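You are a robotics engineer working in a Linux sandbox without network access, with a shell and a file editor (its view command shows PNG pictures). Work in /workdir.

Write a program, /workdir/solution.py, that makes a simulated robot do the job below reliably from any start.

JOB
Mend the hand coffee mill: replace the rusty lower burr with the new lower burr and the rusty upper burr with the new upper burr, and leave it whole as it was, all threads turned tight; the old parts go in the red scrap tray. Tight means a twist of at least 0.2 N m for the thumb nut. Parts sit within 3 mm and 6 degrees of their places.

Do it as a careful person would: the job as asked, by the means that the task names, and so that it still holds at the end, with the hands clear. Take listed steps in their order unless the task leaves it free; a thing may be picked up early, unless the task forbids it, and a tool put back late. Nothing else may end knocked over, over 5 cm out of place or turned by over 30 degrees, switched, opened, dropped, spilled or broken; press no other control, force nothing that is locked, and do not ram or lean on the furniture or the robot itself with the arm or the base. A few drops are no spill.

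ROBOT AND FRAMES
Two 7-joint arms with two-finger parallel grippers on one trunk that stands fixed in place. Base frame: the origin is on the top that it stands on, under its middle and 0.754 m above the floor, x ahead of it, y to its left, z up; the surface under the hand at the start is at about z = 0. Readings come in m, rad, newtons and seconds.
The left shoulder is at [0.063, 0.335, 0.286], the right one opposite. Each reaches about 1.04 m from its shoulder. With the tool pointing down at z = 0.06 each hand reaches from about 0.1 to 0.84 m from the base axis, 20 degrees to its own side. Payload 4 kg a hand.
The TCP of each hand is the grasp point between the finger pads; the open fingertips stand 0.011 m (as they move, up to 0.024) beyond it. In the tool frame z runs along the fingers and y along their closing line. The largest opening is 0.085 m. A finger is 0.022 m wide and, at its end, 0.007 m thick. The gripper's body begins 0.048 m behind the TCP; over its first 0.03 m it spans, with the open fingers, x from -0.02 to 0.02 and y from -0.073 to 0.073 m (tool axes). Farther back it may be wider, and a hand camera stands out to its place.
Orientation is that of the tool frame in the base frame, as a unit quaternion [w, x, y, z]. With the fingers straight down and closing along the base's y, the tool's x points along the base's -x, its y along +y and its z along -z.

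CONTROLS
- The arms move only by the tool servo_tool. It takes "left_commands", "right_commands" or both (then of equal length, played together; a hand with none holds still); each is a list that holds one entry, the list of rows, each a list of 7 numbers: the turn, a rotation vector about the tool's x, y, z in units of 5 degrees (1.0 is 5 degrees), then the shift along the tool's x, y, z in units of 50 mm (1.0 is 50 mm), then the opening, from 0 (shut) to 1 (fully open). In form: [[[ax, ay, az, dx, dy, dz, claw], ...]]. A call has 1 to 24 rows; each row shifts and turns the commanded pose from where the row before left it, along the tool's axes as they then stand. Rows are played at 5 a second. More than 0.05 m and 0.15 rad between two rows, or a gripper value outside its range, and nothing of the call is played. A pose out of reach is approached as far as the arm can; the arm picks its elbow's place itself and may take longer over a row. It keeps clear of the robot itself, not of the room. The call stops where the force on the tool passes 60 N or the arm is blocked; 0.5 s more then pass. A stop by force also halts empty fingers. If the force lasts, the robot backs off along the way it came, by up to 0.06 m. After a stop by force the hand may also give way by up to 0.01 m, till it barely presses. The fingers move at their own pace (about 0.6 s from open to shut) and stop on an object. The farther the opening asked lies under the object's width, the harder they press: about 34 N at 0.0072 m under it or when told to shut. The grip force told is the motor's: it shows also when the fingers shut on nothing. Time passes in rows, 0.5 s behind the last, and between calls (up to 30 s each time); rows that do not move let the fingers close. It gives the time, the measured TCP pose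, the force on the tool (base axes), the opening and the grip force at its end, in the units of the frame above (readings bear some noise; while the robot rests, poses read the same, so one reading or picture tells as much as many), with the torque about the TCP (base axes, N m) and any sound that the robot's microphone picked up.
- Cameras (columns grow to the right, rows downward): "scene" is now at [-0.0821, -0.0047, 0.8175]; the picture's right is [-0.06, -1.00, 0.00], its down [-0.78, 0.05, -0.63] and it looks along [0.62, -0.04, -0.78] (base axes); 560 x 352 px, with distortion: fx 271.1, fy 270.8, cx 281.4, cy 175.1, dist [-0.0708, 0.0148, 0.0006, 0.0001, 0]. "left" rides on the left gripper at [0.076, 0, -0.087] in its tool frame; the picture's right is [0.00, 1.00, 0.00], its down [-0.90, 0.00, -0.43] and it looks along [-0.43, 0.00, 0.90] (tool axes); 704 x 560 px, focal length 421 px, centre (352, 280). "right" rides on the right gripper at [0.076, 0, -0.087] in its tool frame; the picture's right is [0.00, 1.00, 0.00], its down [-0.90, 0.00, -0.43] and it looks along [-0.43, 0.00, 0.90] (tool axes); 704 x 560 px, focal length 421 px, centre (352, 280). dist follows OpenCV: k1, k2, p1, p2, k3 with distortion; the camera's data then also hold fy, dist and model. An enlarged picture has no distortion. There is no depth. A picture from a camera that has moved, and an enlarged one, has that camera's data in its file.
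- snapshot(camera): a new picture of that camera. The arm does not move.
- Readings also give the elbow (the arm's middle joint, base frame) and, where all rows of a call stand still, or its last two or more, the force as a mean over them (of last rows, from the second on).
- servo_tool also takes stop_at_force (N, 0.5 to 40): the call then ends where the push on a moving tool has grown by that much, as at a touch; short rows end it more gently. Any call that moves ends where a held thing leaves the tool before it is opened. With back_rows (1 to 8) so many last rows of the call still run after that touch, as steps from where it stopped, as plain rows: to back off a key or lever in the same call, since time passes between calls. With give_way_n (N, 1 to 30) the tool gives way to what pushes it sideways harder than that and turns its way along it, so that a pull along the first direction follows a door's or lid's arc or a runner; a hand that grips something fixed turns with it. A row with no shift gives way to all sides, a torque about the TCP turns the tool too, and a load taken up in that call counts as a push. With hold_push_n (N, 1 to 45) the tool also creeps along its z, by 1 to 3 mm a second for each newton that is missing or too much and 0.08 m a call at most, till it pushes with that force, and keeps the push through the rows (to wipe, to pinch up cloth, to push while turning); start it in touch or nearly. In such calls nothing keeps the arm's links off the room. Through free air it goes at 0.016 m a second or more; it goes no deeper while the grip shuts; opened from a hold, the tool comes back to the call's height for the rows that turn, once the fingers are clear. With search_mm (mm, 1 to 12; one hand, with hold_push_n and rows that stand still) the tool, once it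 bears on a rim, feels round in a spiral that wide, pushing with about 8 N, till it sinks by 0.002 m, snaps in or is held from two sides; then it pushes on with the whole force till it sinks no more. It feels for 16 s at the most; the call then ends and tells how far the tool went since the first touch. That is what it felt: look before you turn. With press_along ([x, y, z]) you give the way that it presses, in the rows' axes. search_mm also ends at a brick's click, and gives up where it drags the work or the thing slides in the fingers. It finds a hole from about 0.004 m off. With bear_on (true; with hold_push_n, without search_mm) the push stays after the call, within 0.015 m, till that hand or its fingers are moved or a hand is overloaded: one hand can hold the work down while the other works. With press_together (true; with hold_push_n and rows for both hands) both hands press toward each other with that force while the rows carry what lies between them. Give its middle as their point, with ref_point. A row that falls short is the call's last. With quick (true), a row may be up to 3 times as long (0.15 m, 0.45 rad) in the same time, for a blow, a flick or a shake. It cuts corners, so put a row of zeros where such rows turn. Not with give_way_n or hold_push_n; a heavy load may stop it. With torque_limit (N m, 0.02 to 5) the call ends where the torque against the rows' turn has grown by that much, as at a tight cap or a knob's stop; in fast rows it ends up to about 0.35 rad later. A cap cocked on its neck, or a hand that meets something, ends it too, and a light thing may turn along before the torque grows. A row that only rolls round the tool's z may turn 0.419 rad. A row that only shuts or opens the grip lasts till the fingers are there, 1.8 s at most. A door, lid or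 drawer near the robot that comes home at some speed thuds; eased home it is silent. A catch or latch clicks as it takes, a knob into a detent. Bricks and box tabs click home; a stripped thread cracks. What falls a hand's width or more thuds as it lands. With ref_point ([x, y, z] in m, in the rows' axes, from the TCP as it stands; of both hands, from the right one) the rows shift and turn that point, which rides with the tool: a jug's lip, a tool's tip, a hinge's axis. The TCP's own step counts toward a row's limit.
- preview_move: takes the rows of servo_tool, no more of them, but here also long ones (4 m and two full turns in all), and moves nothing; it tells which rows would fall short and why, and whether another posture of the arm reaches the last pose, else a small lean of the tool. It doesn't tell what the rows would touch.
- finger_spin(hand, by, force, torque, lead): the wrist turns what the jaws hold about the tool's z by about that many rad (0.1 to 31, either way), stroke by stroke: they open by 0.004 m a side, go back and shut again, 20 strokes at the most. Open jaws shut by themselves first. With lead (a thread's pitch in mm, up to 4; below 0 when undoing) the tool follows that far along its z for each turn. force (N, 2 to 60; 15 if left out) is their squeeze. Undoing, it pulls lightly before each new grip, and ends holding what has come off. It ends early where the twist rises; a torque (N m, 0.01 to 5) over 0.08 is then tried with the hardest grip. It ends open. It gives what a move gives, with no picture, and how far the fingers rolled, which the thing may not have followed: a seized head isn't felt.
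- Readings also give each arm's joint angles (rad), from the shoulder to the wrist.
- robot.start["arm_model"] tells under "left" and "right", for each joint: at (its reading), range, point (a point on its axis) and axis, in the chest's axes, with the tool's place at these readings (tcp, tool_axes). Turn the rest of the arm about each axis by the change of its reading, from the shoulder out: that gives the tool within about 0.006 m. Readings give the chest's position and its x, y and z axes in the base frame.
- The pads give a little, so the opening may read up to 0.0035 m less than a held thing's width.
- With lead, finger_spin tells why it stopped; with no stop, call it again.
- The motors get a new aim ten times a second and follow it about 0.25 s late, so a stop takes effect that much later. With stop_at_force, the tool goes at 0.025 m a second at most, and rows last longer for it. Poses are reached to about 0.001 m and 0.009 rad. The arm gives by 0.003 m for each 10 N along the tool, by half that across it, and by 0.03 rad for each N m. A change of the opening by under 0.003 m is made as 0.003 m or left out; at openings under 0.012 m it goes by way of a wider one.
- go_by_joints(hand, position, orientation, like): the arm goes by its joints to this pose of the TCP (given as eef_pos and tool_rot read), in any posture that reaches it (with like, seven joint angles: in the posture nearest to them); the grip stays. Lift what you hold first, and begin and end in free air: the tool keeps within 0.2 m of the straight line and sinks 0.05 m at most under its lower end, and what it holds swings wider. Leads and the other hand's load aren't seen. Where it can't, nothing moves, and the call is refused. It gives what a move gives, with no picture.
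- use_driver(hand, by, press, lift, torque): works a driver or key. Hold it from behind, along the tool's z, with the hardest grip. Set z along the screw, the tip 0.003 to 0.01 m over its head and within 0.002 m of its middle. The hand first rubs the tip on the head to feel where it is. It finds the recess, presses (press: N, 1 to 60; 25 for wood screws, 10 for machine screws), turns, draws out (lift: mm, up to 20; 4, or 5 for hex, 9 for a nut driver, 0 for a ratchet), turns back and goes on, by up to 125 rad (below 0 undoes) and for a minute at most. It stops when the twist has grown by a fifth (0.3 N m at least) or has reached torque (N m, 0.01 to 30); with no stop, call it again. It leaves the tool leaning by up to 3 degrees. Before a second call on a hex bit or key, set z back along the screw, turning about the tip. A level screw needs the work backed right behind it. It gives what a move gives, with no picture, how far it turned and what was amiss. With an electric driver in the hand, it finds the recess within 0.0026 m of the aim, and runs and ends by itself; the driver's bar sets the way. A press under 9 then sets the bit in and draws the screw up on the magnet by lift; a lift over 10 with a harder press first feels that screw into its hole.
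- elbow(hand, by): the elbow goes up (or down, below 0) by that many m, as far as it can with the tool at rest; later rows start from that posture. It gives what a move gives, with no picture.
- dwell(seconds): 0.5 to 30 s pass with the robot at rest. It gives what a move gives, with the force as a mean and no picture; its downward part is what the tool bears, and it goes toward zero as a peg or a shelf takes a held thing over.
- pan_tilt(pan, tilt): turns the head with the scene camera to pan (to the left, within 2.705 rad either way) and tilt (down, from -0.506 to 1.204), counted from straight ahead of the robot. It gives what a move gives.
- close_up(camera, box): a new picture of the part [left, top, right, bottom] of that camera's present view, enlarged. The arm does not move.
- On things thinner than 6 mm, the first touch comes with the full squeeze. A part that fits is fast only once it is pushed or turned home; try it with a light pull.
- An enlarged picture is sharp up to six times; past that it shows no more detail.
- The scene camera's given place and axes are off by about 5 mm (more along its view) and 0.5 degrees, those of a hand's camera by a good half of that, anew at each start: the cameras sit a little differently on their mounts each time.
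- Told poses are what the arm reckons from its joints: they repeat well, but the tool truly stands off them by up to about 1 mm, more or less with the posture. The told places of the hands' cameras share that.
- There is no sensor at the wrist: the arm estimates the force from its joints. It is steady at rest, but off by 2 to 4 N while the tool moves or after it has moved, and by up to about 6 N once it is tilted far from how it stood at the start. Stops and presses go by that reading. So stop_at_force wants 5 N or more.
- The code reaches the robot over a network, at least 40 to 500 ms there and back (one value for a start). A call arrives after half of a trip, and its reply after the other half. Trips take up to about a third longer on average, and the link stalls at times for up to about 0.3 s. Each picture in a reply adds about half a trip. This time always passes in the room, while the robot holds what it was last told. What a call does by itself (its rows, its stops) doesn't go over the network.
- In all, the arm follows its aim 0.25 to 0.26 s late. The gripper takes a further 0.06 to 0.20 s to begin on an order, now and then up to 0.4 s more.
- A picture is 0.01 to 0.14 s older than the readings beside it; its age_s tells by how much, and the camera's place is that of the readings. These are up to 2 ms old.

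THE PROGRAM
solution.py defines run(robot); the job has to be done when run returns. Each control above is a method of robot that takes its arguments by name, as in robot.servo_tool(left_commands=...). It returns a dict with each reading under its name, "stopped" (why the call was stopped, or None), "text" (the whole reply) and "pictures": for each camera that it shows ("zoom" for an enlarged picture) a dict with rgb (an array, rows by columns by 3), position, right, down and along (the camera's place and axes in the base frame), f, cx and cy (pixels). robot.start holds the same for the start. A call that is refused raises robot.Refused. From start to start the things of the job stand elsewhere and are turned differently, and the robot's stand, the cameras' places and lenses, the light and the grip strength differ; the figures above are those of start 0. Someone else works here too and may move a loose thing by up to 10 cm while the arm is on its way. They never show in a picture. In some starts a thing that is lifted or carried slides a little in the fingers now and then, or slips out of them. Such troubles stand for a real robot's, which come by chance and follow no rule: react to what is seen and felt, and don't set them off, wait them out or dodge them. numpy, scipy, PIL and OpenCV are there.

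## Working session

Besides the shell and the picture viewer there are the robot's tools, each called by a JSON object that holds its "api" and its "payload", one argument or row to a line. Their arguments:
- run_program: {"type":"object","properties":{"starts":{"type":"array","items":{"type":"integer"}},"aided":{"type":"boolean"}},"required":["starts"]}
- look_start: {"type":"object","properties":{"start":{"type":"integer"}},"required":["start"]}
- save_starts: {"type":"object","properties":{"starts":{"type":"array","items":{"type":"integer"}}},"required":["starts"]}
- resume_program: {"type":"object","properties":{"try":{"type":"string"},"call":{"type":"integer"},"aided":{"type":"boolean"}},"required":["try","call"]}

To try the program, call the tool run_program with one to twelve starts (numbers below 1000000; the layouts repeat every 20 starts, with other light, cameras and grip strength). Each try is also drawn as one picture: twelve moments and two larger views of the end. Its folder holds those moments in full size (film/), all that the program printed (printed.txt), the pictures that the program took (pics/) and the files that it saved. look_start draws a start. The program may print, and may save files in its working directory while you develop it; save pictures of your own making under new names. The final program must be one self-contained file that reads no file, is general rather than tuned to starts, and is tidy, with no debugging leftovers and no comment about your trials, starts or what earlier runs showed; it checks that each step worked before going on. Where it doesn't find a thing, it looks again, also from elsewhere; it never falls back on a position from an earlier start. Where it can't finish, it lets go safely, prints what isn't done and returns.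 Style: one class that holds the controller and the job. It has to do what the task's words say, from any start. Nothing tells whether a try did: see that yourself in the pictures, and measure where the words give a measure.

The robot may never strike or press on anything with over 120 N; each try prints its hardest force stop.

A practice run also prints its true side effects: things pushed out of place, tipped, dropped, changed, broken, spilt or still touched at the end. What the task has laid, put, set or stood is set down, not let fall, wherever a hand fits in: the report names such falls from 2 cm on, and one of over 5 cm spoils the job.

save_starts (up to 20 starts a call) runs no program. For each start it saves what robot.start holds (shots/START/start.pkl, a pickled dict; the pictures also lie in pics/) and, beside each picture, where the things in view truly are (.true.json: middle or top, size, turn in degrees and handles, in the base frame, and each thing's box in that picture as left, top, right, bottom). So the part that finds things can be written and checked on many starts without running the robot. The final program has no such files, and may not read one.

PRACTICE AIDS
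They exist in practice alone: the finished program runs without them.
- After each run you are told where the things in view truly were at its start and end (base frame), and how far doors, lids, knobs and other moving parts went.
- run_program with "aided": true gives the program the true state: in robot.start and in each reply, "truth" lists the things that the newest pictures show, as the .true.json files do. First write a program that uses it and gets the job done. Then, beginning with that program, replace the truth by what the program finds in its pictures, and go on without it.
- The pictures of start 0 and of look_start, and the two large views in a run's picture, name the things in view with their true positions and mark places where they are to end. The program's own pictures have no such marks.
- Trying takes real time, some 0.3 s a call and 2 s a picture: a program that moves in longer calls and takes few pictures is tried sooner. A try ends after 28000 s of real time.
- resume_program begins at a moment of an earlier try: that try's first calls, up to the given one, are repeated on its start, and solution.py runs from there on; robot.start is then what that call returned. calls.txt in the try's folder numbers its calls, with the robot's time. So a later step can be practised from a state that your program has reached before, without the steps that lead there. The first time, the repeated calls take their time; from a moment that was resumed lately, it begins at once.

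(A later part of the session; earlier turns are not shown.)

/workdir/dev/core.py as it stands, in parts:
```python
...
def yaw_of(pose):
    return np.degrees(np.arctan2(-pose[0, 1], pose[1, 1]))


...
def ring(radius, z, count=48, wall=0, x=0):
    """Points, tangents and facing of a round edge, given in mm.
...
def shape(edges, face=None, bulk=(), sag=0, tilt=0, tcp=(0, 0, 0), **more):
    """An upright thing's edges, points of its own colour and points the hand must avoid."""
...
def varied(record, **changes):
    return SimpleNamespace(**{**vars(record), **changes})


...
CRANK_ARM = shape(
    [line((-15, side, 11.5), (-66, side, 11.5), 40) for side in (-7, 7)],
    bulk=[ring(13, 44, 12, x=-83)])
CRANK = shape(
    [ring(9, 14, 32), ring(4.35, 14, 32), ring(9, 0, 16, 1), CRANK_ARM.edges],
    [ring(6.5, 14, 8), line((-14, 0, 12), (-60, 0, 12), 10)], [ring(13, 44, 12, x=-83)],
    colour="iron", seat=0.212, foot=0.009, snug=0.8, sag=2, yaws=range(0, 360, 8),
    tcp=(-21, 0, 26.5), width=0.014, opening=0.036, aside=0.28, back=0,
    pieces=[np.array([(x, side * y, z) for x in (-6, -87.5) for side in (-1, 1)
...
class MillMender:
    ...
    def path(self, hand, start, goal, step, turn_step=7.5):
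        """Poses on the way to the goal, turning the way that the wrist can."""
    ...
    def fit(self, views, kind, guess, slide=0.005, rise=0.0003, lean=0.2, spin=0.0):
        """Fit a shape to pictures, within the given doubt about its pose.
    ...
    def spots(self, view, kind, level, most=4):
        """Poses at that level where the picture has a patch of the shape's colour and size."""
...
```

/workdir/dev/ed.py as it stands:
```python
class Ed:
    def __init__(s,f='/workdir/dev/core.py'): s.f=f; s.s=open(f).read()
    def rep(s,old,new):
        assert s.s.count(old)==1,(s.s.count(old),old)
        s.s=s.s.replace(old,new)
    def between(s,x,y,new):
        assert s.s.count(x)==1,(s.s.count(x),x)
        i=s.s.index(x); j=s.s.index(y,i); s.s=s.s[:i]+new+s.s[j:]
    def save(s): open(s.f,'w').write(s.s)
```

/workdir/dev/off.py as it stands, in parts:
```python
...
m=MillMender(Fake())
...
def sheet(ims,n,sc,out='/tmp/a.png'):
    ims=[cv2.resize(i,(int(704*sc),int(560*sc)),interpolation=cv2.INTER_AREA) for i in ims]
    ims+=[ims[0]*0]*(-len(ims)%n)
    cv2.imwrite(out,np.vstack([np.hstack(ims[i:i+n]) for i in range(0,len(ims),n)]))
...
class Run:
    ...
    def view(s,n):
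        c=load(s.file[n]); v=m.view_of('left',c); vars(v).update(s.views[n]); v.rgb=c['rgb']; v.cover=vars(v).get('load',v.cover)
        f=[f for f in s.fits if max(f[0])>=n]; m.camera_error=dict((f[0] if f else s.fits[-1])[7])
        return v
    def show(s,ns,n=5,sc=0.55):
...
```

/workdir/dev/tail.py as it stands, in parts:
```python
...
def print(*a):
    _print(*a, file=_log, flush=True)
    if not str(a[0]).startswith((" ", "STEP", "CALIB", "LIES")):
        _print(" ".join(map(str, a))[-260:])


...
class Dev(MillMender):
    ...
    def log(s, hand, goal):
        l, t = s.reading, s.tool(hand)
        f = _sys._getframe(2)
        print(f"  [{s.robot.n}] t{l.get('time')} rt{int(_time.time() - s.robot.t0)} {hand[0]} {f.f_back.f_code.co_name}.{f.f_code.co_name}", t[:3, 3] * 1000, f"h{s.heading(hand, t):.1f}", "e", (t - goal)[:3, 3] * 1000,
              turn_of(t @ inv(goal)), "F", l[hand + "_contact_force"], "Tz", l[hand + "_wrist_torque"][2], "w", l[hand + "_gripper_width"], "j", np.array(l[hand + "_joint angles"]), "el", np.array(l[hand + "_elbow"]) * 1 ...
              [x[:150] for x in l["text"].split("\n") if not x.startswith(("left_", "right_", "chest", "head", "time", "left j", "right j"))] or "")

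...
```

```bash
cd /workdir/runs && f() { sed -E 's/ j \[.*el \[[^]]*\]//' | cut -c1-200; }; grep -n -A48 '\[332\]' 038_start2054/log.txt | grep -v travel | f; echo; grep -B16 '\[317\]' 038_start2064/log.txt | f; grep -A40 '\[339\]' 038_start2064/log.txt | grep -E 'FIT|LIES|MISFIT|lower' | f
```

```text
569-LIES [331] thumb nut True 0 [ 497.1 -145.3   12.4] lean 3.7 yaw 6.4 [(0.79, 0, 6), (0.56, 90, -102), (0.41, 180, 0)] cpu 3
572- FIT [337] thumb nut sup 0.82 col 1.00 [ 494.9 -145.2   11.6] lean 0.0 yaw 6.4 moved [-2.2  0.1 -0.4]
574-  [339] t847.0 rt1180 r close_in.feel [ 495.  -145.    38.8] h20.2 e [ 0.1  0.2 -0.3] [-0.   0.1  0.2] F [-1.1, 0.1, 1.4] Tz -0.03 w 0.042 
575-  [340] t849.3 rt1185 r grip.fingers [ 495. -145.   39.] h20.2 e [ 0.1  0.2 -0.1] [-0.   0.1  0.2] F [-1.2, 0.2, 1.5] Tz -0.04 w 0.0276 
576-  [341] t851.8 rt1189 r lift.feel [ 495.1 -145.1   69.8] h20.2 e [0.2 0.1 0.3] [-0.   0.   0.2] F [-0.3, 0.3, -2.0] Tz -0.2 w 0.0276 
579- FIT [344] hopper sup 0.84 col 0.88 [505.   20.2 163.9] lean 0.0 yaw -89.8 moved [-0.4  0.2 -0.1]
580- FIT [344] hopper sup 0.45 col 0.56 [499.4  30.9 174.6] lean 21.9 yaw -89.9 moved [-6.  -0.9  0.4]
581- FIT [344] hopper sup 0.42 col 0.55 [497.2  33.5 174.1] lean 22.6 yaw -88.2 moved [-4.1  2.4 -0.1]
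582- FIT [344] hopper sup 0.43 col 0.81 [492.   27.1 173.9] lean 25.0 yaw -87.4 moved [-5.7 -2.  -0.3]
583- FIT [344] hopper sup 0.40 col 0.80 [489.3  27.7 174.4] lean 26.4 yaw -86.1 moved [-5.8  1.8  0.2]
584- FIT [344] hopper sup 0.46 col 0.67 [487.3  23.2 174.3] lean 26.6 yaw -90.3 moved [-6.4  1.2  0.1]
585- FIT [344] hopper sup 0.48 col 0.76 [484.6  20.5 174.2] lean 25.7 yaw -90.2 moved [-9.1  2.6  0. ]
586- FIT [344] hopper sup 0.49 col 0.83 [489.2   9.  174.1] lean 26.7 yaw -93.7 moved [-5.9 -5.  -0.1]
587- FIT [344] hopper sup 0.50 col 0.57 [498.1   7.3 174.9] lean 20.9 yaw -92.2 moved [ 0.3 -3.6  0.6]
588- FIT [344] hopper sup 0.48 col 0.59 [500.4   2.  174.4] lean 26.3 yaw -91.8 moved [-1.  -6.8  0.1]
589- FIT [344] hopper sup 0.50 col 0.53 [505.    4.  174.5] lean 22.2 yaw -89.7 moved [-0.4 -4.2  0.2]
590- FIT [344] hopper sup 0.49 col 0.86 [510.3   2.3 174.1] lean 25.7 yaw -87.9 moved [ 0.9 -6.6 -0.2]
591- FIT [344] hopper sup 0.47 col 0.65 [518.7   7.7 174.2] lean 23.5 yaw -87.5 moved [ 5.7 -3.2 -0. ]
592- FIT [344] hopper sup 0.44 col 0.69 [517.1  13.5 174.2] lean 20.4 yaw -87.6 moved [ 1.4 -0.6 -0.1]
593- FIT [344] hopper sup 0.57 col 0.60 [514.1  19.6 174.9] lean 8.3 yaw -89.5 moved [-2.9  1.6  0.7]
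594- FIT [344] hopper sup 0.46 col 0.63 [521.5  18.6 174.5] lean 25.2 yaw -89.6 moved [ 4.4 -3.5  0.2]
595- FIT [344] hopper sup 0.44 col 0.56 [516.5  23.8 174.3] lean 18.8 yaw -91.6 moved [ 0.9 -2.1  0.1]
596- FIT [344] hopper sup 0.42 col 0.57 [518.6  29.1 174.2] lean 26.9 yaw -92.2 moved [5.6 0.1 0. ]
597- FIT [344] hopper sup 0.43 col 0.62 [510.9  37.  173.6] lean 30.0 yaw -92.3 moved [ 1.5  5.8 -0.7]
598- FIT [345] thumb nut sup 0.82 col 1.00 [503.9  20.5 282.1] lean 1.0 yaw 69.8 moved [-0.7 -0.1  0.1]
600-  [347] t862.7 rt1205 r thread_on.feel [505.7  20.8 281.3] h70.3 e [-0.   0.2 -0.2] [-0.1  0.1  0.3] F [-0.6, 1.4, 0.9] Tz 0.09 w 0.0276 
601-  [348] t864.0 rt1206 r thread_on.move [505.8  20.9 280.1] h70.3 e [-0.   0.4 -0.4] [-0.1  0.1  0.3] F [-0.6, 1.1, 0.9] Tz 0.08 w 0.0276 
602-  [349] t866.7 rt1212 r lower.feel [505.3  20.3 270.1] h70.2 e [-0.5 -0.2  2.4] [-0.1  0.1  0.2] F [-1.1, 0.5, 4.7] Tz 0.0 w 0.0276 
603-  [350] t868.3 rt1216 r let_go.fingers [505.6  20.3 267.4] h70.2 e [-0.2 -0.2 -0.3] [-0.1  0.1  0.2] F [-0.3, 0.5, 1.3] Tz 0.05 w 0.0415 
605- FIT [352] thumb nut sup 0.82 col 1.00 [504.9  19.8 242.7] lean 0.0 yaw 70.2 moved [ 0.1 -0.2 -0.3]
606- MISFIT thumb nut 0.01 axis [504.9  19.8  12. ] lean 0.0 yaw -0.3
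607-STEP fasten ('right', 'thumb nut') call 352 cpu 29
609- FIT [354] thumb nut sup 0.81 col 1.00 [504.9  19.8 242.6] lean 0.0 yaw 70.2 moved [ 0.   0.  -0.4]
610- MISFIT thumb nut 0.0 axis [504.9  19.8  12. ] lean 0.0 yaw -0.3
612-  [356] t877.5 rt1226 r close_in.feel [505.1  19.8 270.2] h69.9 e [ 0.2 -0.  -0.3] [ 0.1  0.1 -0.1] F [-1.1, -0.2, 1.1] Tz -0.11 w 0.0415 
613-  [357] t878.7 rt1227 r stroke.fingers [505.1  19.9 270.6] h69.9 e [0.2 0.1 0.1] [ 0.1  0.1 -0.1] F [-1.2, -0.2, 1.1] Tz -0.11 w 0.0415 
614-  [358] t881.2 rt1229 r stroke.roll [505.5  19.7 270.1] h190.3 e [ 0.6 -0.1 -0.4] [ 0.1 -0.2  0.3] F [-0.9, -0.3, 0.4] Tz -0.16 w 0.0415 
615-  [359] t883.3 rt1233 r grip.fingers [505.   19.9 270.3] h190.1 e [ 0.1  0.1 -0.2] [ 0.  -0.2  0.1] F [-0.7, -0.9, 0.4] Tz -0.17 w 0.0276 
616-  [360] t887.6 rt1247 r stroke.roll [505.4  20.3 270.1] h69.2 e [0.5 0.5 0.6] [ -0.3  -0.2 179.2] F [0.4, -0.7, -0.4] Tz -0.05 w 0.0276 ['stopped in row 6 (right hand): the torque grew by the amou

 FIT [313] hopper sup 0.40 col 0.48 [488.5  14.6 174.4] lean 30.1 yaw -93.4 moved [-7.2  0.2  0.2]
 FIT [313] hopper sup 0.42 col 0.48 [492.5  10.  174. ] lean 25.8 yaw -92.5 moved [-5.9 -1.3 -0.3]
 FIT [313] hopper sup 0.43 col 0.50 [495.7  11.6 174.5] lean 22.1 yaw -91.0 moved [-6.2  2.4  0.3]
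 FIT [313] hopper sup 0.42 col 0.49 [507.9   2.7 173.6] lean 28.6 yaw -89.9 moved [ 1.9 -5.8 -0.6]
 FIT [313] hopper sup 0.39 col 0.50 [513.6   9.5 174.1] lean 24.7 yaw -88.4 moved [ 3.6  0.2 -0.1]
 FIT [313] hopper sup 0.39 col 0.55 [516.7   8.6 174.1] lean 26.9 yaw -86.6 moved [ 3.1 -2.7 -0.1]
 FIT [313] hopper sup 0.45 col 0.59 [523.8  10.9 174.2] lean 25.7 yaw -88.1 moved [ 7.5 -3.6 -0.1]
 FIT [313] hopper sup 0.45 col 0.49 [522.2  20.  174.5] lean 22.5 yaw -90.7 moved [4.6 1.6 0.3]
 FIT [313] hopper sup 0.46 col 0.50 [522.8  24.  174.5] lean 23.5 yaw -91.2 moved [5.2 1.5 0.3]
 FIT [313] hopper sup 0.50 col 0.61 [518.1  28.2 174.7] lean 18.7 yaw -91.7 moved [1.9 1.9 0.4]
 FIT [313] hopper sup 0.51 col 0.58 [513.8  32.9 174.4] lean 20.2 yaw -92.0 moved [0.2 3.5 0.1]
 FIT [313] hopper sup 0.50 col 0.63 [511.5  37.7 173.8] lean 25.1 yaw -91.6 moved [ 1.6  6.2 -0.4]
 FIT [314] crank sup 0.50 col 0.67 [505.8  22.8 282.8] lean 2.2 yaw -89.0 moved [0.8 2.7 0.6]
 FIT [314] crank sup 0.57 col 0.67 [503.9  19.6 287. ] lean 1.1 yaw -89.0 moved [-1.1 -0.5  4.8]
  [315] t670.8 rt959 r travel.move [505.5  38.6 288.4] h-89.1 e [-0.4 -0.1  0.3] [-0.  -0.2  0.1] F [0.4, -1.6, 0.4] Tz -0.37 w 0.014 
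  [316] t671.9 rt960 r thread_on.feel [505.6  38.6 278.5] h-89.1 e [-0.3 -0.1 -0.3] [-0.  -0.2  0.1] F [0.3, -2.2, 1.4] Tz -0.28 w 0.014 
  [317] t672.7 rt961 r thread_on.move [505.7  38.4 277.6] h-89.1 e [-0.4 -0.4 -0.2] [-0.  -0.2  0.1] F [0.3, -2.1, 1.4] Tz -0.18 w 0.014 
LIES [348] crank True 0 [ 425.6 -191.1   12.8] lean 3.6 yaw 93.6 [(0.37, 80, -176), (0.45, 160, -87), (0.72, 0, 94)] cpu 8
 FIT [354] crank sup 0.87 col 1.00 [ 425.2 -191.8   11.7] lean 0.0 yaw 93.6 moved [-0.4 -0.6 -0.3]
 FIT [361] hopper sup 0.93 col 0.57 [505.   19.1 164.1] lean 0.0 yaw -89.9 moved [-0.  -0.2  0.1]
 FIT [361] hopper sup 0.69 col 0.56 [504.3  44.9 172.9] lean 35.9 yaw -89.8 moved [-0.6 13.9 -1.4]
 FIT [361] hopper sup 0.56 col 0.67 [498.3  38.9 173.3] lean 31.8 yaw -87.1 moved [-2.6  8.6 -0.9]
 FIT [361] hopper sup 0.50 col 0.52 [491.6  30.5 173.8] lean 30.6 yaw -86.0 moved [-5.8  2.2 -0.4]
 FIT [361] hopper sup 0.46 col 0.54 [485.6  27.6 173.5] lean 30.4 yaw -86.0 moved [-9.1  2.5 -0.7]
 FIT [361] hopper sup 0.46 col 0.66 [486.7  22.7 174.5] lean 23.5 yaw -89.2 moved [-6.6  1.4  0.2]
 FIT [361] hopper sup 0.47 col 0.63 [484.9  18.5 174. ] lean 25.6 yaw -89.5 moved [-8.4  1.3 -0.2]
 FIT [361] hopper sup 0.43 col 0.65 [490.5   8.5 174.1] lean 25.3 yaw -93.9 moved [-4.2 -4.8 -0.2]
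 FIT [361] hopper sup 0.41 col 0.44 [489.7  12.8 174.1] lean 28.4 yaw -93.4 moved [-7.6  2.7 -0.1]
 FIT [361] hopper sup 0.42 col 0.49 [496.    5.3 174.1] lean 28.8 yaw -92.3 moved [-4.9 -2.9 -0.1]
 FIT [361] hopper sup 0.40 col 0.59 [506.4   2.2 173.8] lean 29.3 yaw -90.0 moved [ 1.4 -5.3 -0.4]
 FIT [361] hopper sup 0.44 col 0.61 [509.7   1.1 173.8] lean 30.1 yaw -87.4 moved [ 0.7 -7.  -0.4]
 FIT [361] hopper sup 0.44 col 0.61 [521.9   7.1 174.2] lean 27.9 yaw -86.8 moved [ 9.3 -3.1 -0. ]
 FIT [361] hopper sup 0.45 col 0.64 [524.   11.1 173.9] lean 26.6 yaw -88.1 moved [ 8.8 -2.2 -0.3]
 FIT [361] hopper sup 0.47 col 0.70 [524.9  19.5 173.8] lean 25.3 yaw -90.8 moved [ 8.2  2.3 -0.4]
 FIT [361] hopper sup 0.48 col 0.76 [525.   22.5 174.3] lean 26.6 yaw -90.4 moved [8.4 1.2 0. ]
 FIT [361] hopper sup 0.47 col 0.75 [521.8  28.5 174.3] lean 24.6 yaw -92.4 moved [6.6 3.3 0.1]
 FIT [361] hopper sup 0.49 col 0.72 [519.9  32.9 174. ] lean 24.2 yaw -91.7 moved [ 7.3  4.5 -0.2]
 FIT [361] hopper sup 0.52 col 0.58 [511.4  37.3 173.6] lean 30.3 yaw -92.5 moved [ 2.4  6.9 -0.6]
 FIT [362] crank sup 0.80 col 1.00 [504.4  20.2 282.3] lean 1.0 yaw -89.2 moved [-0.4  0.4 -0. ]
  [366] t841.3 rt1328 r lower.feel [504.8  39.3 251. ] h-89.1 e [-0.4  1.2  1.3] [0.2 0.  0.1] F [-1.8, 1.2, 3.5] Tz -0.22 w 0.014 
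```

```bash
cd /workdir/dev && python3 -c "
from off import *
r=Run('038_start2064'); ns=[k for k in sorted(r.file) if 300<k<345]; print(ns); r.show(ns[:8],4,0.6)"
```

```text
[301, 302, 306, 313, 314, 319, 335, 336]
```

View /tmp/a.png

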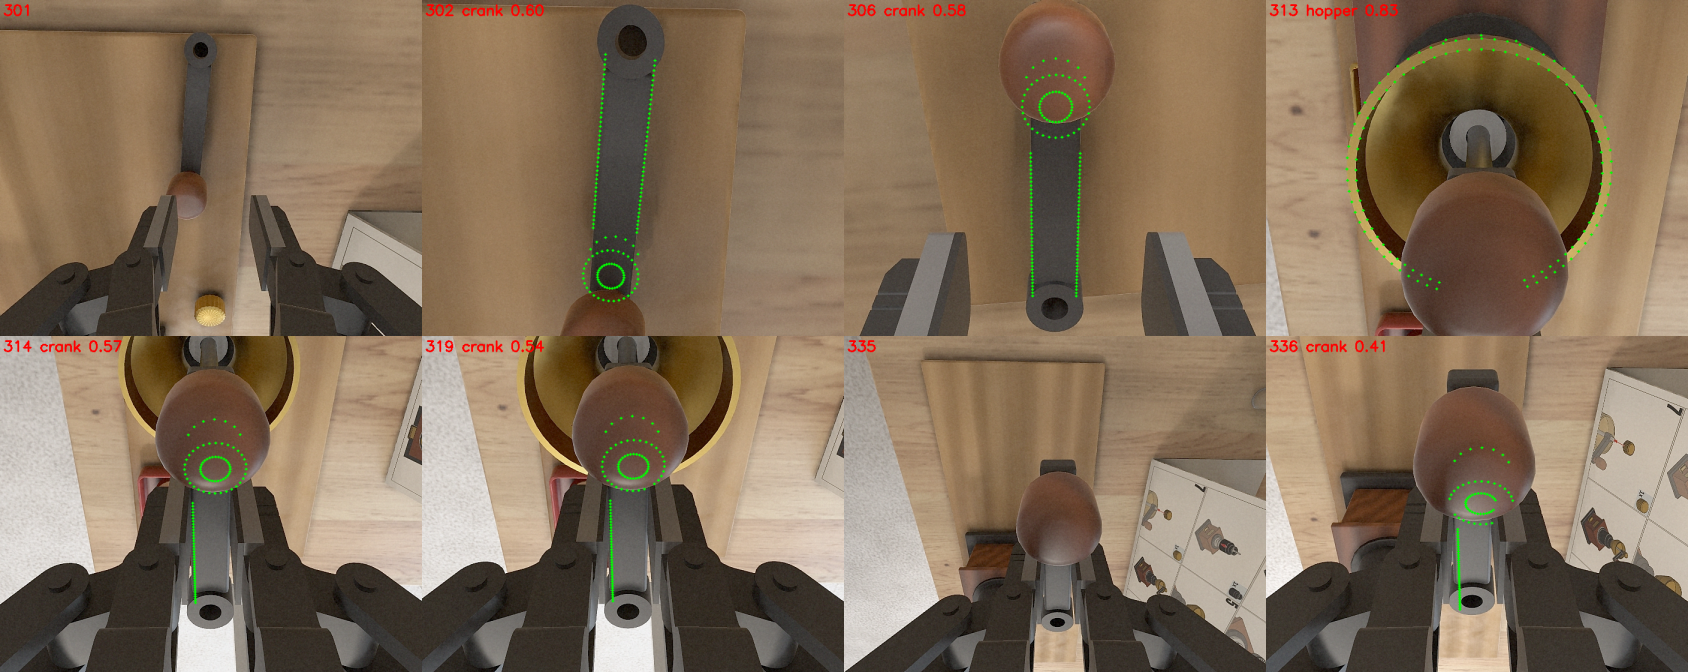

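```bash
cd /workdir/runs && grep -E 'FIT.* crank' 038_start2064/log.txt | cut -c1-130; cd ../dev; cat > t19.py <<'X'
from off import *
import glob
HUB=varied(CRANK,edges=CRANK.edges[:80]); C2=varied(CRANK,edges=np.vstack([CRANK.edges[:80],CRANK.edges[80::2]]))
rows=[]
for d in sorted(glob.glob('/workdir/runs/03[0-9]_start*'))+sorted(glob.glob('/workdir/runs/02[0-9]_start*')):
    if not os.path.exists(d+'/log.pkl'): continue
    try: r=Run(os.path.basename(d))
    except Exception as e: continue
    best={}
    for f in r.fits:
        if f[1]=='crank' and len(f[0])==1 and f[6]>best.get(f[0][0],[0]*7)[6]: best[f[0][0]]=f
    for n,f in best.items():
        if f[6]<0.5: continue
        try: v=r.view(n)
        except Exception: continue
        if f[8]: v.cover=None
        a=m.fit([v],HUB,f[5],0.0003,0.0001,0.01)[1]; b=m.fit([v],C2,f[2],*f[3],**f[4])[1]
        rows.append((round(f[6],2),round(a,2),round(b,2),os.path.basename(d),n,round(f[5][2,3],3)))
rows.sort(); print(len(rows))
for x in rows[:45]: print(x)
R=np.array([x[:3] for x in rows]); print(np.percentile(R,[10,50,90],axis=0))
X
time python3 t19.py
```

```text
 FIT [96] crank sup 0.82 col 0.94 [504.9  19.8 224. ] lean 0.0 yaw -87.7 moved [-0.2 -0.   0. ]
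 FIT [104] crank sup 0.84 col 1.00 [ 384.1 -260.1  283.2] lean 1.5 yaw -89.2 moved [-0.7  0.5 -0.3]
 FIT [110] crank sup 0.85 col 1.00 [ 385.5 -260.9   11.6] lean 0.0 yaw -88.9 moved [ 0.6 -1.  -0.4]
 FIT [300] crank sup 0.40 col 0.50 [ 399.9 -265.6   11.8] lean 0.0 yaw -89.2 moved [14.3 -4.6 -0.2]
 FIT [302] crank sup 0.60 col 0.94 [ 399.7 -241.3   11.3] lean 0.0 yaw 84.6 moved [ 1.2  3.2 -0.7]
 FIT [306] crank sup 0.58 col 0.72 [ 399.5 -244.7   11.3] lean 0.0 yaw 84.5 moved [-0.2 -3.4 -0.7]
 FIT [314] crank sup 0.50 col 0.67 [505.8  22.8 282.8] lean 2.2 yaw -89.0 moved [0.8 2.7 0.6]
 FIT [314] crank sup 0.57 col 0.67 [503.9  19.6 287. ] lean 1.1 yaw -89.0 moved [-1.1 -0.5  4.8]
 FIT [319] crank sup 0.54 col 0.67 [504.5  19.9 253.4] lean 1.9 yaw -89.1 moved [-0.2  0.5 -0. ]
 FIT [319] crank sup 0.50 col 0.50 [495.   20.  255.3] lean 21.4 yaw -87.8 moved [-9.7  0.6  1.8]
 FIT [336] crank sup 0.40 col 0.17 [ 424.6 -259.8  286.1] lean 0.2 yaw -89.0 moved [-0.3  0.6  0.3]
 FIT [336] crank sup 0.41 col 0.31 [ 423.3 -253.7  293.4] lean 7.2 yaw -89.2 moved [-1.7  6.7  7.7]
 FIT [354] crank sup 0.87 col 1.00 [ 425.2 -191.8   11.7] lean 0.0 yaw 93.6 moved [-0.4 -0.6 -0.3]
 FIT [362] crank sup 0.80 col 1.00 [504.4  20.2 282.3] lean 1.0 yaw -89.2 moved [-0.4  0.4 -0. ]
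 FIT [369] crank sup 0.81 col 0.94 [504.9  19.8 224.1] lean 0.0 yaw -89.7 moved [-0.  -0.   0.1]
 MISFIT crank 0.06 axis [504.9  19.9  12. ] lean 0.0 yaw -0.6
 MISFIT crank 0.02 axis [505.   19.6  12. ] lean 0.0 yaw -0.6
1018
(0.5, 0.31, 0.43, '028_start13', 360, np.float64(0.006))
(0.5, 0.37, 0.48, '028_start13', 566, np.float64(0.016))
(0.5, 0.53, 0.46, '028_start13', 716, np.float64(0.016))
(0.51, 0.28, 0.45, '028_start13', 647, np.float64(0.015))
(0.51, 0.28, 0.45, '028_start13', 689, np.float64(0.015))
(0.51, 0.29, 0.44, '028_start13', 526, np.float64(0.015))
(0.51, 0.31, 0.47, '028_start13', 501, np.float64(0.015))
(0.51, 0.32, 0.43, '028_start13', 514, np.float64(0.015))
(0.51, 0.32, 0.46, '028_start8', 204, np.float64(0.012))
(0.51, 0.34, 0.44, '026_start8', 135, np.float64(0.012))
(0.51, 0.34, 0.45, '026_start4', 451, np.float64(0.012))
(0.51, 0.34, 0.45, '028_start13', 323, np.float64(0.006))
(0.51, 0.37, 0.48, '028_start13', 759, np.float64(0.012))
(0.51, 0.38, 0.48, '026_start4', 467, np.float64(0.012))
(0.51, 0.39, 0.56, '028_start13', 390, np.float64(0.015))
(0.51, 0.51, 0.51, '026_start14', 110, np.float64(0.224))
(0.52, 0.25, 0.47, '028_start13', 819, np.float64(0.015))
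(0.52, 0.29, 0.49, '028_start13', 601, np.float64(0.015))
(0.52, 0.3, 0.45, '028_start13', 540, np.float64(0.015))
(0.52, 0.36, 0.48, '028_start13', 296, np.float64(0.006))
(0.52, 0.37, 0.46, '026_start4', 458, np.float64(0.011))
(0.52, 0.4, 0.48, '028_start13', 613, np.float64(0.012))
(0.52, 0.4, 0.52, '028_start13', 596, np.float64(0.016))
(0.52, 0.46, 0.51, '028_start13', 440, np.float64(0.016))
(0.53, 0.26, 0.44, '028_start13', 767, np.float64(0.015))
(0.53, 0.27, 0.45, '028_start13', 602, np.float64(0.015))
(0.53, 0.27, 0.48, '028_start13', 448, np.float64(0.015))
(0.53, 0.28, 0.47, '028_start13', 737, np.float64(0.015))
(0.53, 0.29, 0.47, '028_start13', 527, np.float64(0.015))
(0.53, 0.3, 0.44, '028_start13', 766, np.float64(0.015))
(0.53, 0.3, 0.45, '028_start13', 725, np.float64(0.015))
(0.53, 0.3, 0.48, '028_start13', 541, np.float64(0.015))
(0.53, 0.31, 0.42, '028_start13', 660, np.float64(0.015))
(0.53, 0.31, 0.48, '028_start13', 818, np.float64(0.015))
(0.53, 0.32, 0.43, '028_start13', 571, np.float64(0.015))
(0.53, 0.32, 0.45, '028_start13', 736, np.float64(0.015))
(0.53, 0.37, 0.51, '028_start13', 563, np.float64(0.015))
(0.53, 0.38, 0.44, '028_start13', 719, np.float64(0.012))
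(0.53, 0.44, 0.46, '028_start13', 761, np.float64(0.016))
(0.53, 0.52, 0.52, '026_start4', 436, np.float64(0.224))
(0.53, 0.84, 0.63, '029_start0', 224, np.float64(0.012))
(0.54, 0.28, 0.47, '026_start2', 182, np.float64(0.012))
(0.54, 0.29, 0.46, '028_start13', 401, np.float64(0.015))
(0.54, 0.29, 0.47, '028_start13', 399, np.float64(0.015))
(0.54, 0.3, 0.47, '028_start13', 449, np.float64(0.015))
[[0.62 0.49 0.56]
 [0.81 0.8  0.8 ]
 [0.88 0.88 0.88]]
real	0m39.880s
user	0m35.977s
sys	0m0.491s
```

```bash
cd /workdir/dev; sed -i 's/^for x in rows\[:45\]: print(x)/for x in rows:\n    if 0.555<x[0]<0.72 and x[3] not in ("028_start13",): print(*x)/' t19.py; python3 t19.py | pr -2 -t -w 110
```

```text
1018						       0.68 0.39 0.54 030_start5 287 0.269
0.56 0.35 0.48 026_start2 190 0.012		       0.68 0.62 0.65 025_start1006 308 0.231
0.57 0.32 0.48 031_start12 313 0.012		       0.68 0.67 0.66 028_start58 264 0.283
0.57 0.44 0.54 028_start58 177 0.012		       0.68 0.69 0.67 025_start1011 330 0.282
0.57 0.45 0.49 038_start2064 314 0.287		       0.68 0.84 0.73 028_start8 158 0.272
0.57 0.67 0.61 029_start3 257 0.268		       0.69 0.7 0.71 026_start4 386 0.267
0.57 0.86 0.66 031_start12 321 0.007		       0.69 0.74 0.71 025_start1003 312 0.247
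0.58 0.38 0.51 038_start2064 306 0.011		       0.69 0.81 0.75 026_start14 571 0.264
0.59 0.3 0.51 026_start2 186 0.012		       0.7 0.5 0.7 024_start9 127 0.261
0.59 0.35 0.52 026_start2 188 0.012		       0.7 0.62 0.68 031_start0 196 0.266
0.59 0.43 0.55 028_start58 198 0.012		       0.7 0.64 0.65 031_start9 330 0.268
0.6 0.27 0.52 038_start2064 302 0.011		       0.7 0.73 0.7 030_start2 292 0.267
0.6 0.36 0.55 028_start58 181 0.012		       0.7 0.76 0.73 029_start1 469 0.236
0.61 0.45 0.56 028_start58 183 0.012		       0.71 0.65 0.7 038_start2078 100 0.224
0.63 0.46 0.55 029_start1 363 0.011		       0.71 0.69 0.71 029_start4 441 0.232
0.63 0.8 0.7 030_start6 135 0.266		       0.71 0.72 0.71 029_start58 312 0.283
0.64 0.3 0.52 031_start12 295 0.012		       0.71 0.74 0.71 030_start0 422 0.012
0.64 0.43 0.56 029_start1 369 0.011		       [[0.62 0.49 0.56]
0.64 0.45 0.59 028_start58 185 0.012		        [0.81 0.8  0.8 ]
0.65 0.44 0.57 029_start1 367 0.011		        [0.88 0.88 0.88]]
0.66 0.67 0.63 029_start58 182 0.265
```

```bash
cd /workdir/dev && python3 - <<'X'
from ed import Ed
e=Ed()
e.rep('''CRANK = shape(
    [ring(9, 14, 32), ring(4.35, 14, 32), ring(9, 0, 16, 1), CRANK_ARM.edges],
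''','''CRANK_HUB = shape([ring(9, 14, 32), ring(4.35, 14, 32), ring(9, 0, 16, 1)])
CRANK = shape(
    [CRANK_HUB.edges, CRANK_ARM.edges],
''')
e.rep('''        """Whether a shape fitted on the bench has the colour, and a burr the teeth, it should."""
''','''        """Whether a shape fitted on the bench has the colour, hub or teeth that it should."""
        if kind is CRANK and self.fit([view], CRANK_HUB, pose, 0.0003)[1] < 0.55:
            return False
''')
e.save()
X
cat > t20.py <<'X'
from off import *
import glob
ok=[];no=[]
for d in sorted(glob.glob('/workdir/runs/0[23][0-9]_start*')):
    if not os.path.exists(d+'/log.pkl'): continue
    try: r=Run(os.path.basename(d))
    except Exception as e: continue
    best={}
    for f in r.fits:
        if f[1]=='crank' and len(f[0])==1 and f[6]>best.get(f[0][0],[0]*7)[6]: best[f[0][0]]=f
    for n,f in best.items():
        if f[6]<0.56 or f[5][2,3]>0.05: continue
        try: v=r.view(n)
        except Exception: continue
        a=m.fit([v],CRANK_HUB,f[5],0.0003)[1]
        (ok if a>=0.55 else no).append((round(a,2),round(f[6],2),os.path.basename(d),n))
print(len(ok),sorted(ok)[:6]); print(len(no),sorted(no)[-8:],max(x[1] for x in no))
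r=Run('038_start2064'); v=r.view(301); print([(np.round(p[:2,3],3).tolist(),round(yaw_of(p))) for p in m.spots(v,CRANK,0.012,8)[:8]])
X
python3 t20.py; awk 'length>100' core.py
```

```text
377 [(0.56, 0.6, '028_start13', 325), (0.58, 0.68, '028_start13', 697), (0.59, 0.67, '028_start13', 667), (0.59, 0.68, '028_start13', 455), (0.59, 0.68, '028_start13', 774), (0.59, 0.68, '028_start13', 856)]
49 [(0.47, 0.58, '028_start13', 327), (0.48, 0.59, '028_start13', 302), (0.49, 0.59, '028_start13', 364), (0.5, 0.61, '028_start13', 300), (0.52, 0.61, '028_start13', 463), (0.52, 0.62, '028_start13', 465), (0.52, 0.64, '028_start13', 362), (0.53, 0.61, '028_start13', 298)] 0.83
[([0.393, -0.31], -96), ([0.395, -0.311], -88), ([0.391, -0.31], -104), ([0.399, -0.245], 80), ([0.399, -0.246], 88), ([0.394, -0.243], 96), ([0.403, -0.255], 72), ([0.396, -0.28], -88)]
```

```bash
cd /workdir/dev && cat >> t20.py <<'X'
top=sorted(no,key=lambda x:-x[1])[:4]; print(top)
ims=[]
for _,_,d,n in top: ims+=Run(d).show([n])
sheet(ims,4,0.55)
X
python3 t20.py | tail -1
```

```text
[(0.0, 0.83, '030_start0', 478), (0.44, 0.65, '029_start1', 367), (0.52, 0.64, '028_start13', 362), (0.43, 0.64, '028_start58', 185)]
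```

View /tmp/a.png

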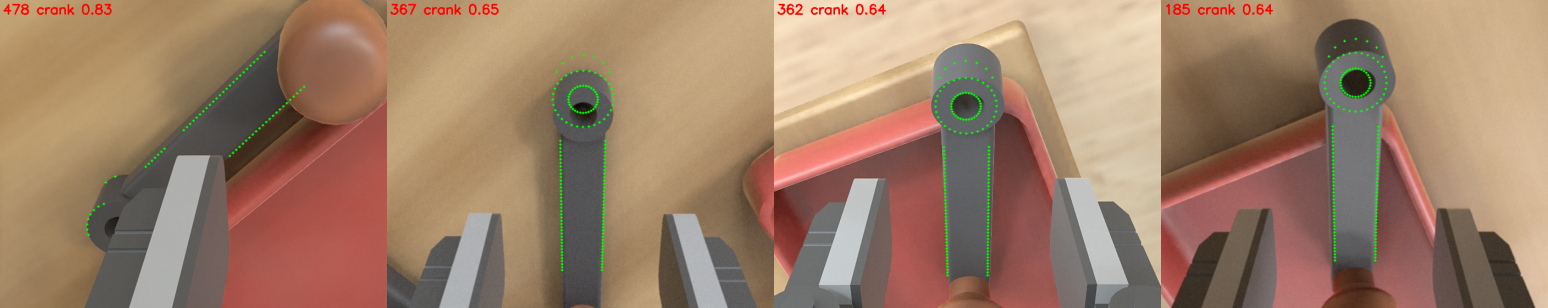

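```bash
cd /workdir/dev && python3 - <<'X'
from ed import Ed
e=Ed()
e.rep("if kind is CRANK and self.fit([view], CRANK_HUB, pose, 0.0003)[1] < 0.55:","if kind is CRANK and 0 < self.fit([view], CRANK_HUB, pose, 0.0003)[1] < 0.55:")
e.save()
X
cp core.py core_039.py; cd ..; cp dev/core.py solution.py; python3 -m py_compile solution.py; awk 'length>100' solution.py
python3 - <<'X'
import ast,re
s=open('/workdir/solution.py').read(); t=ast.parse(s)
names=[n.name for n in ast.walk(t) if isinstance(n,ast.FunctionDef)]+[x.id for n in t.body if isinstance(n,ast.Assign) for y in n.targets for x in ast.walk(y) if isinstance(x,ast.Name)]+[a.asname or a.name for n in t.body if isinstance(n,(ast.Import,ast.ImportFrom)) for a in n.names]
print('unused',[n for n in names if len(re.findall(r'\b'+n+r'\b',s))<2])
print(re.findall(r'.*(?:open\(|print\(|#).*',s))
X
```

```text
unused ['run', '__init__']
["# seat: height of a part's foot over the mill's foot; foot: radius it stands on;", '# sag: how it tips when loose; tilt, tcp, width, opening: how it is gripped;', '# aside: how far from the mill it waits; back: how far it is held back to see past it;', "# snug: how much its measured place tells about the shaft's;", '# pieces: its convex solids, the first of its colour; rests: other ways it can lie.', '    # ---------------------------------------------------------------- moving', '    # ---------------------------------------------------------------- seeing', '    # ------------------------------------------------------ where things are', '    # --------------------------------------------------------------- finding', '    # -------------------------------------------------------------- planning', '    # -------------------------------------------------------------- handling', '    # ---------------------------------------------------------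 the thumb nut', '    # --------------------------------------------------------------- the job', '                print(f"Mishap: {error}.")', '        print(f"Not done: {\'; \'.join(undone)}." if undone else "The mill is mended.")']
```

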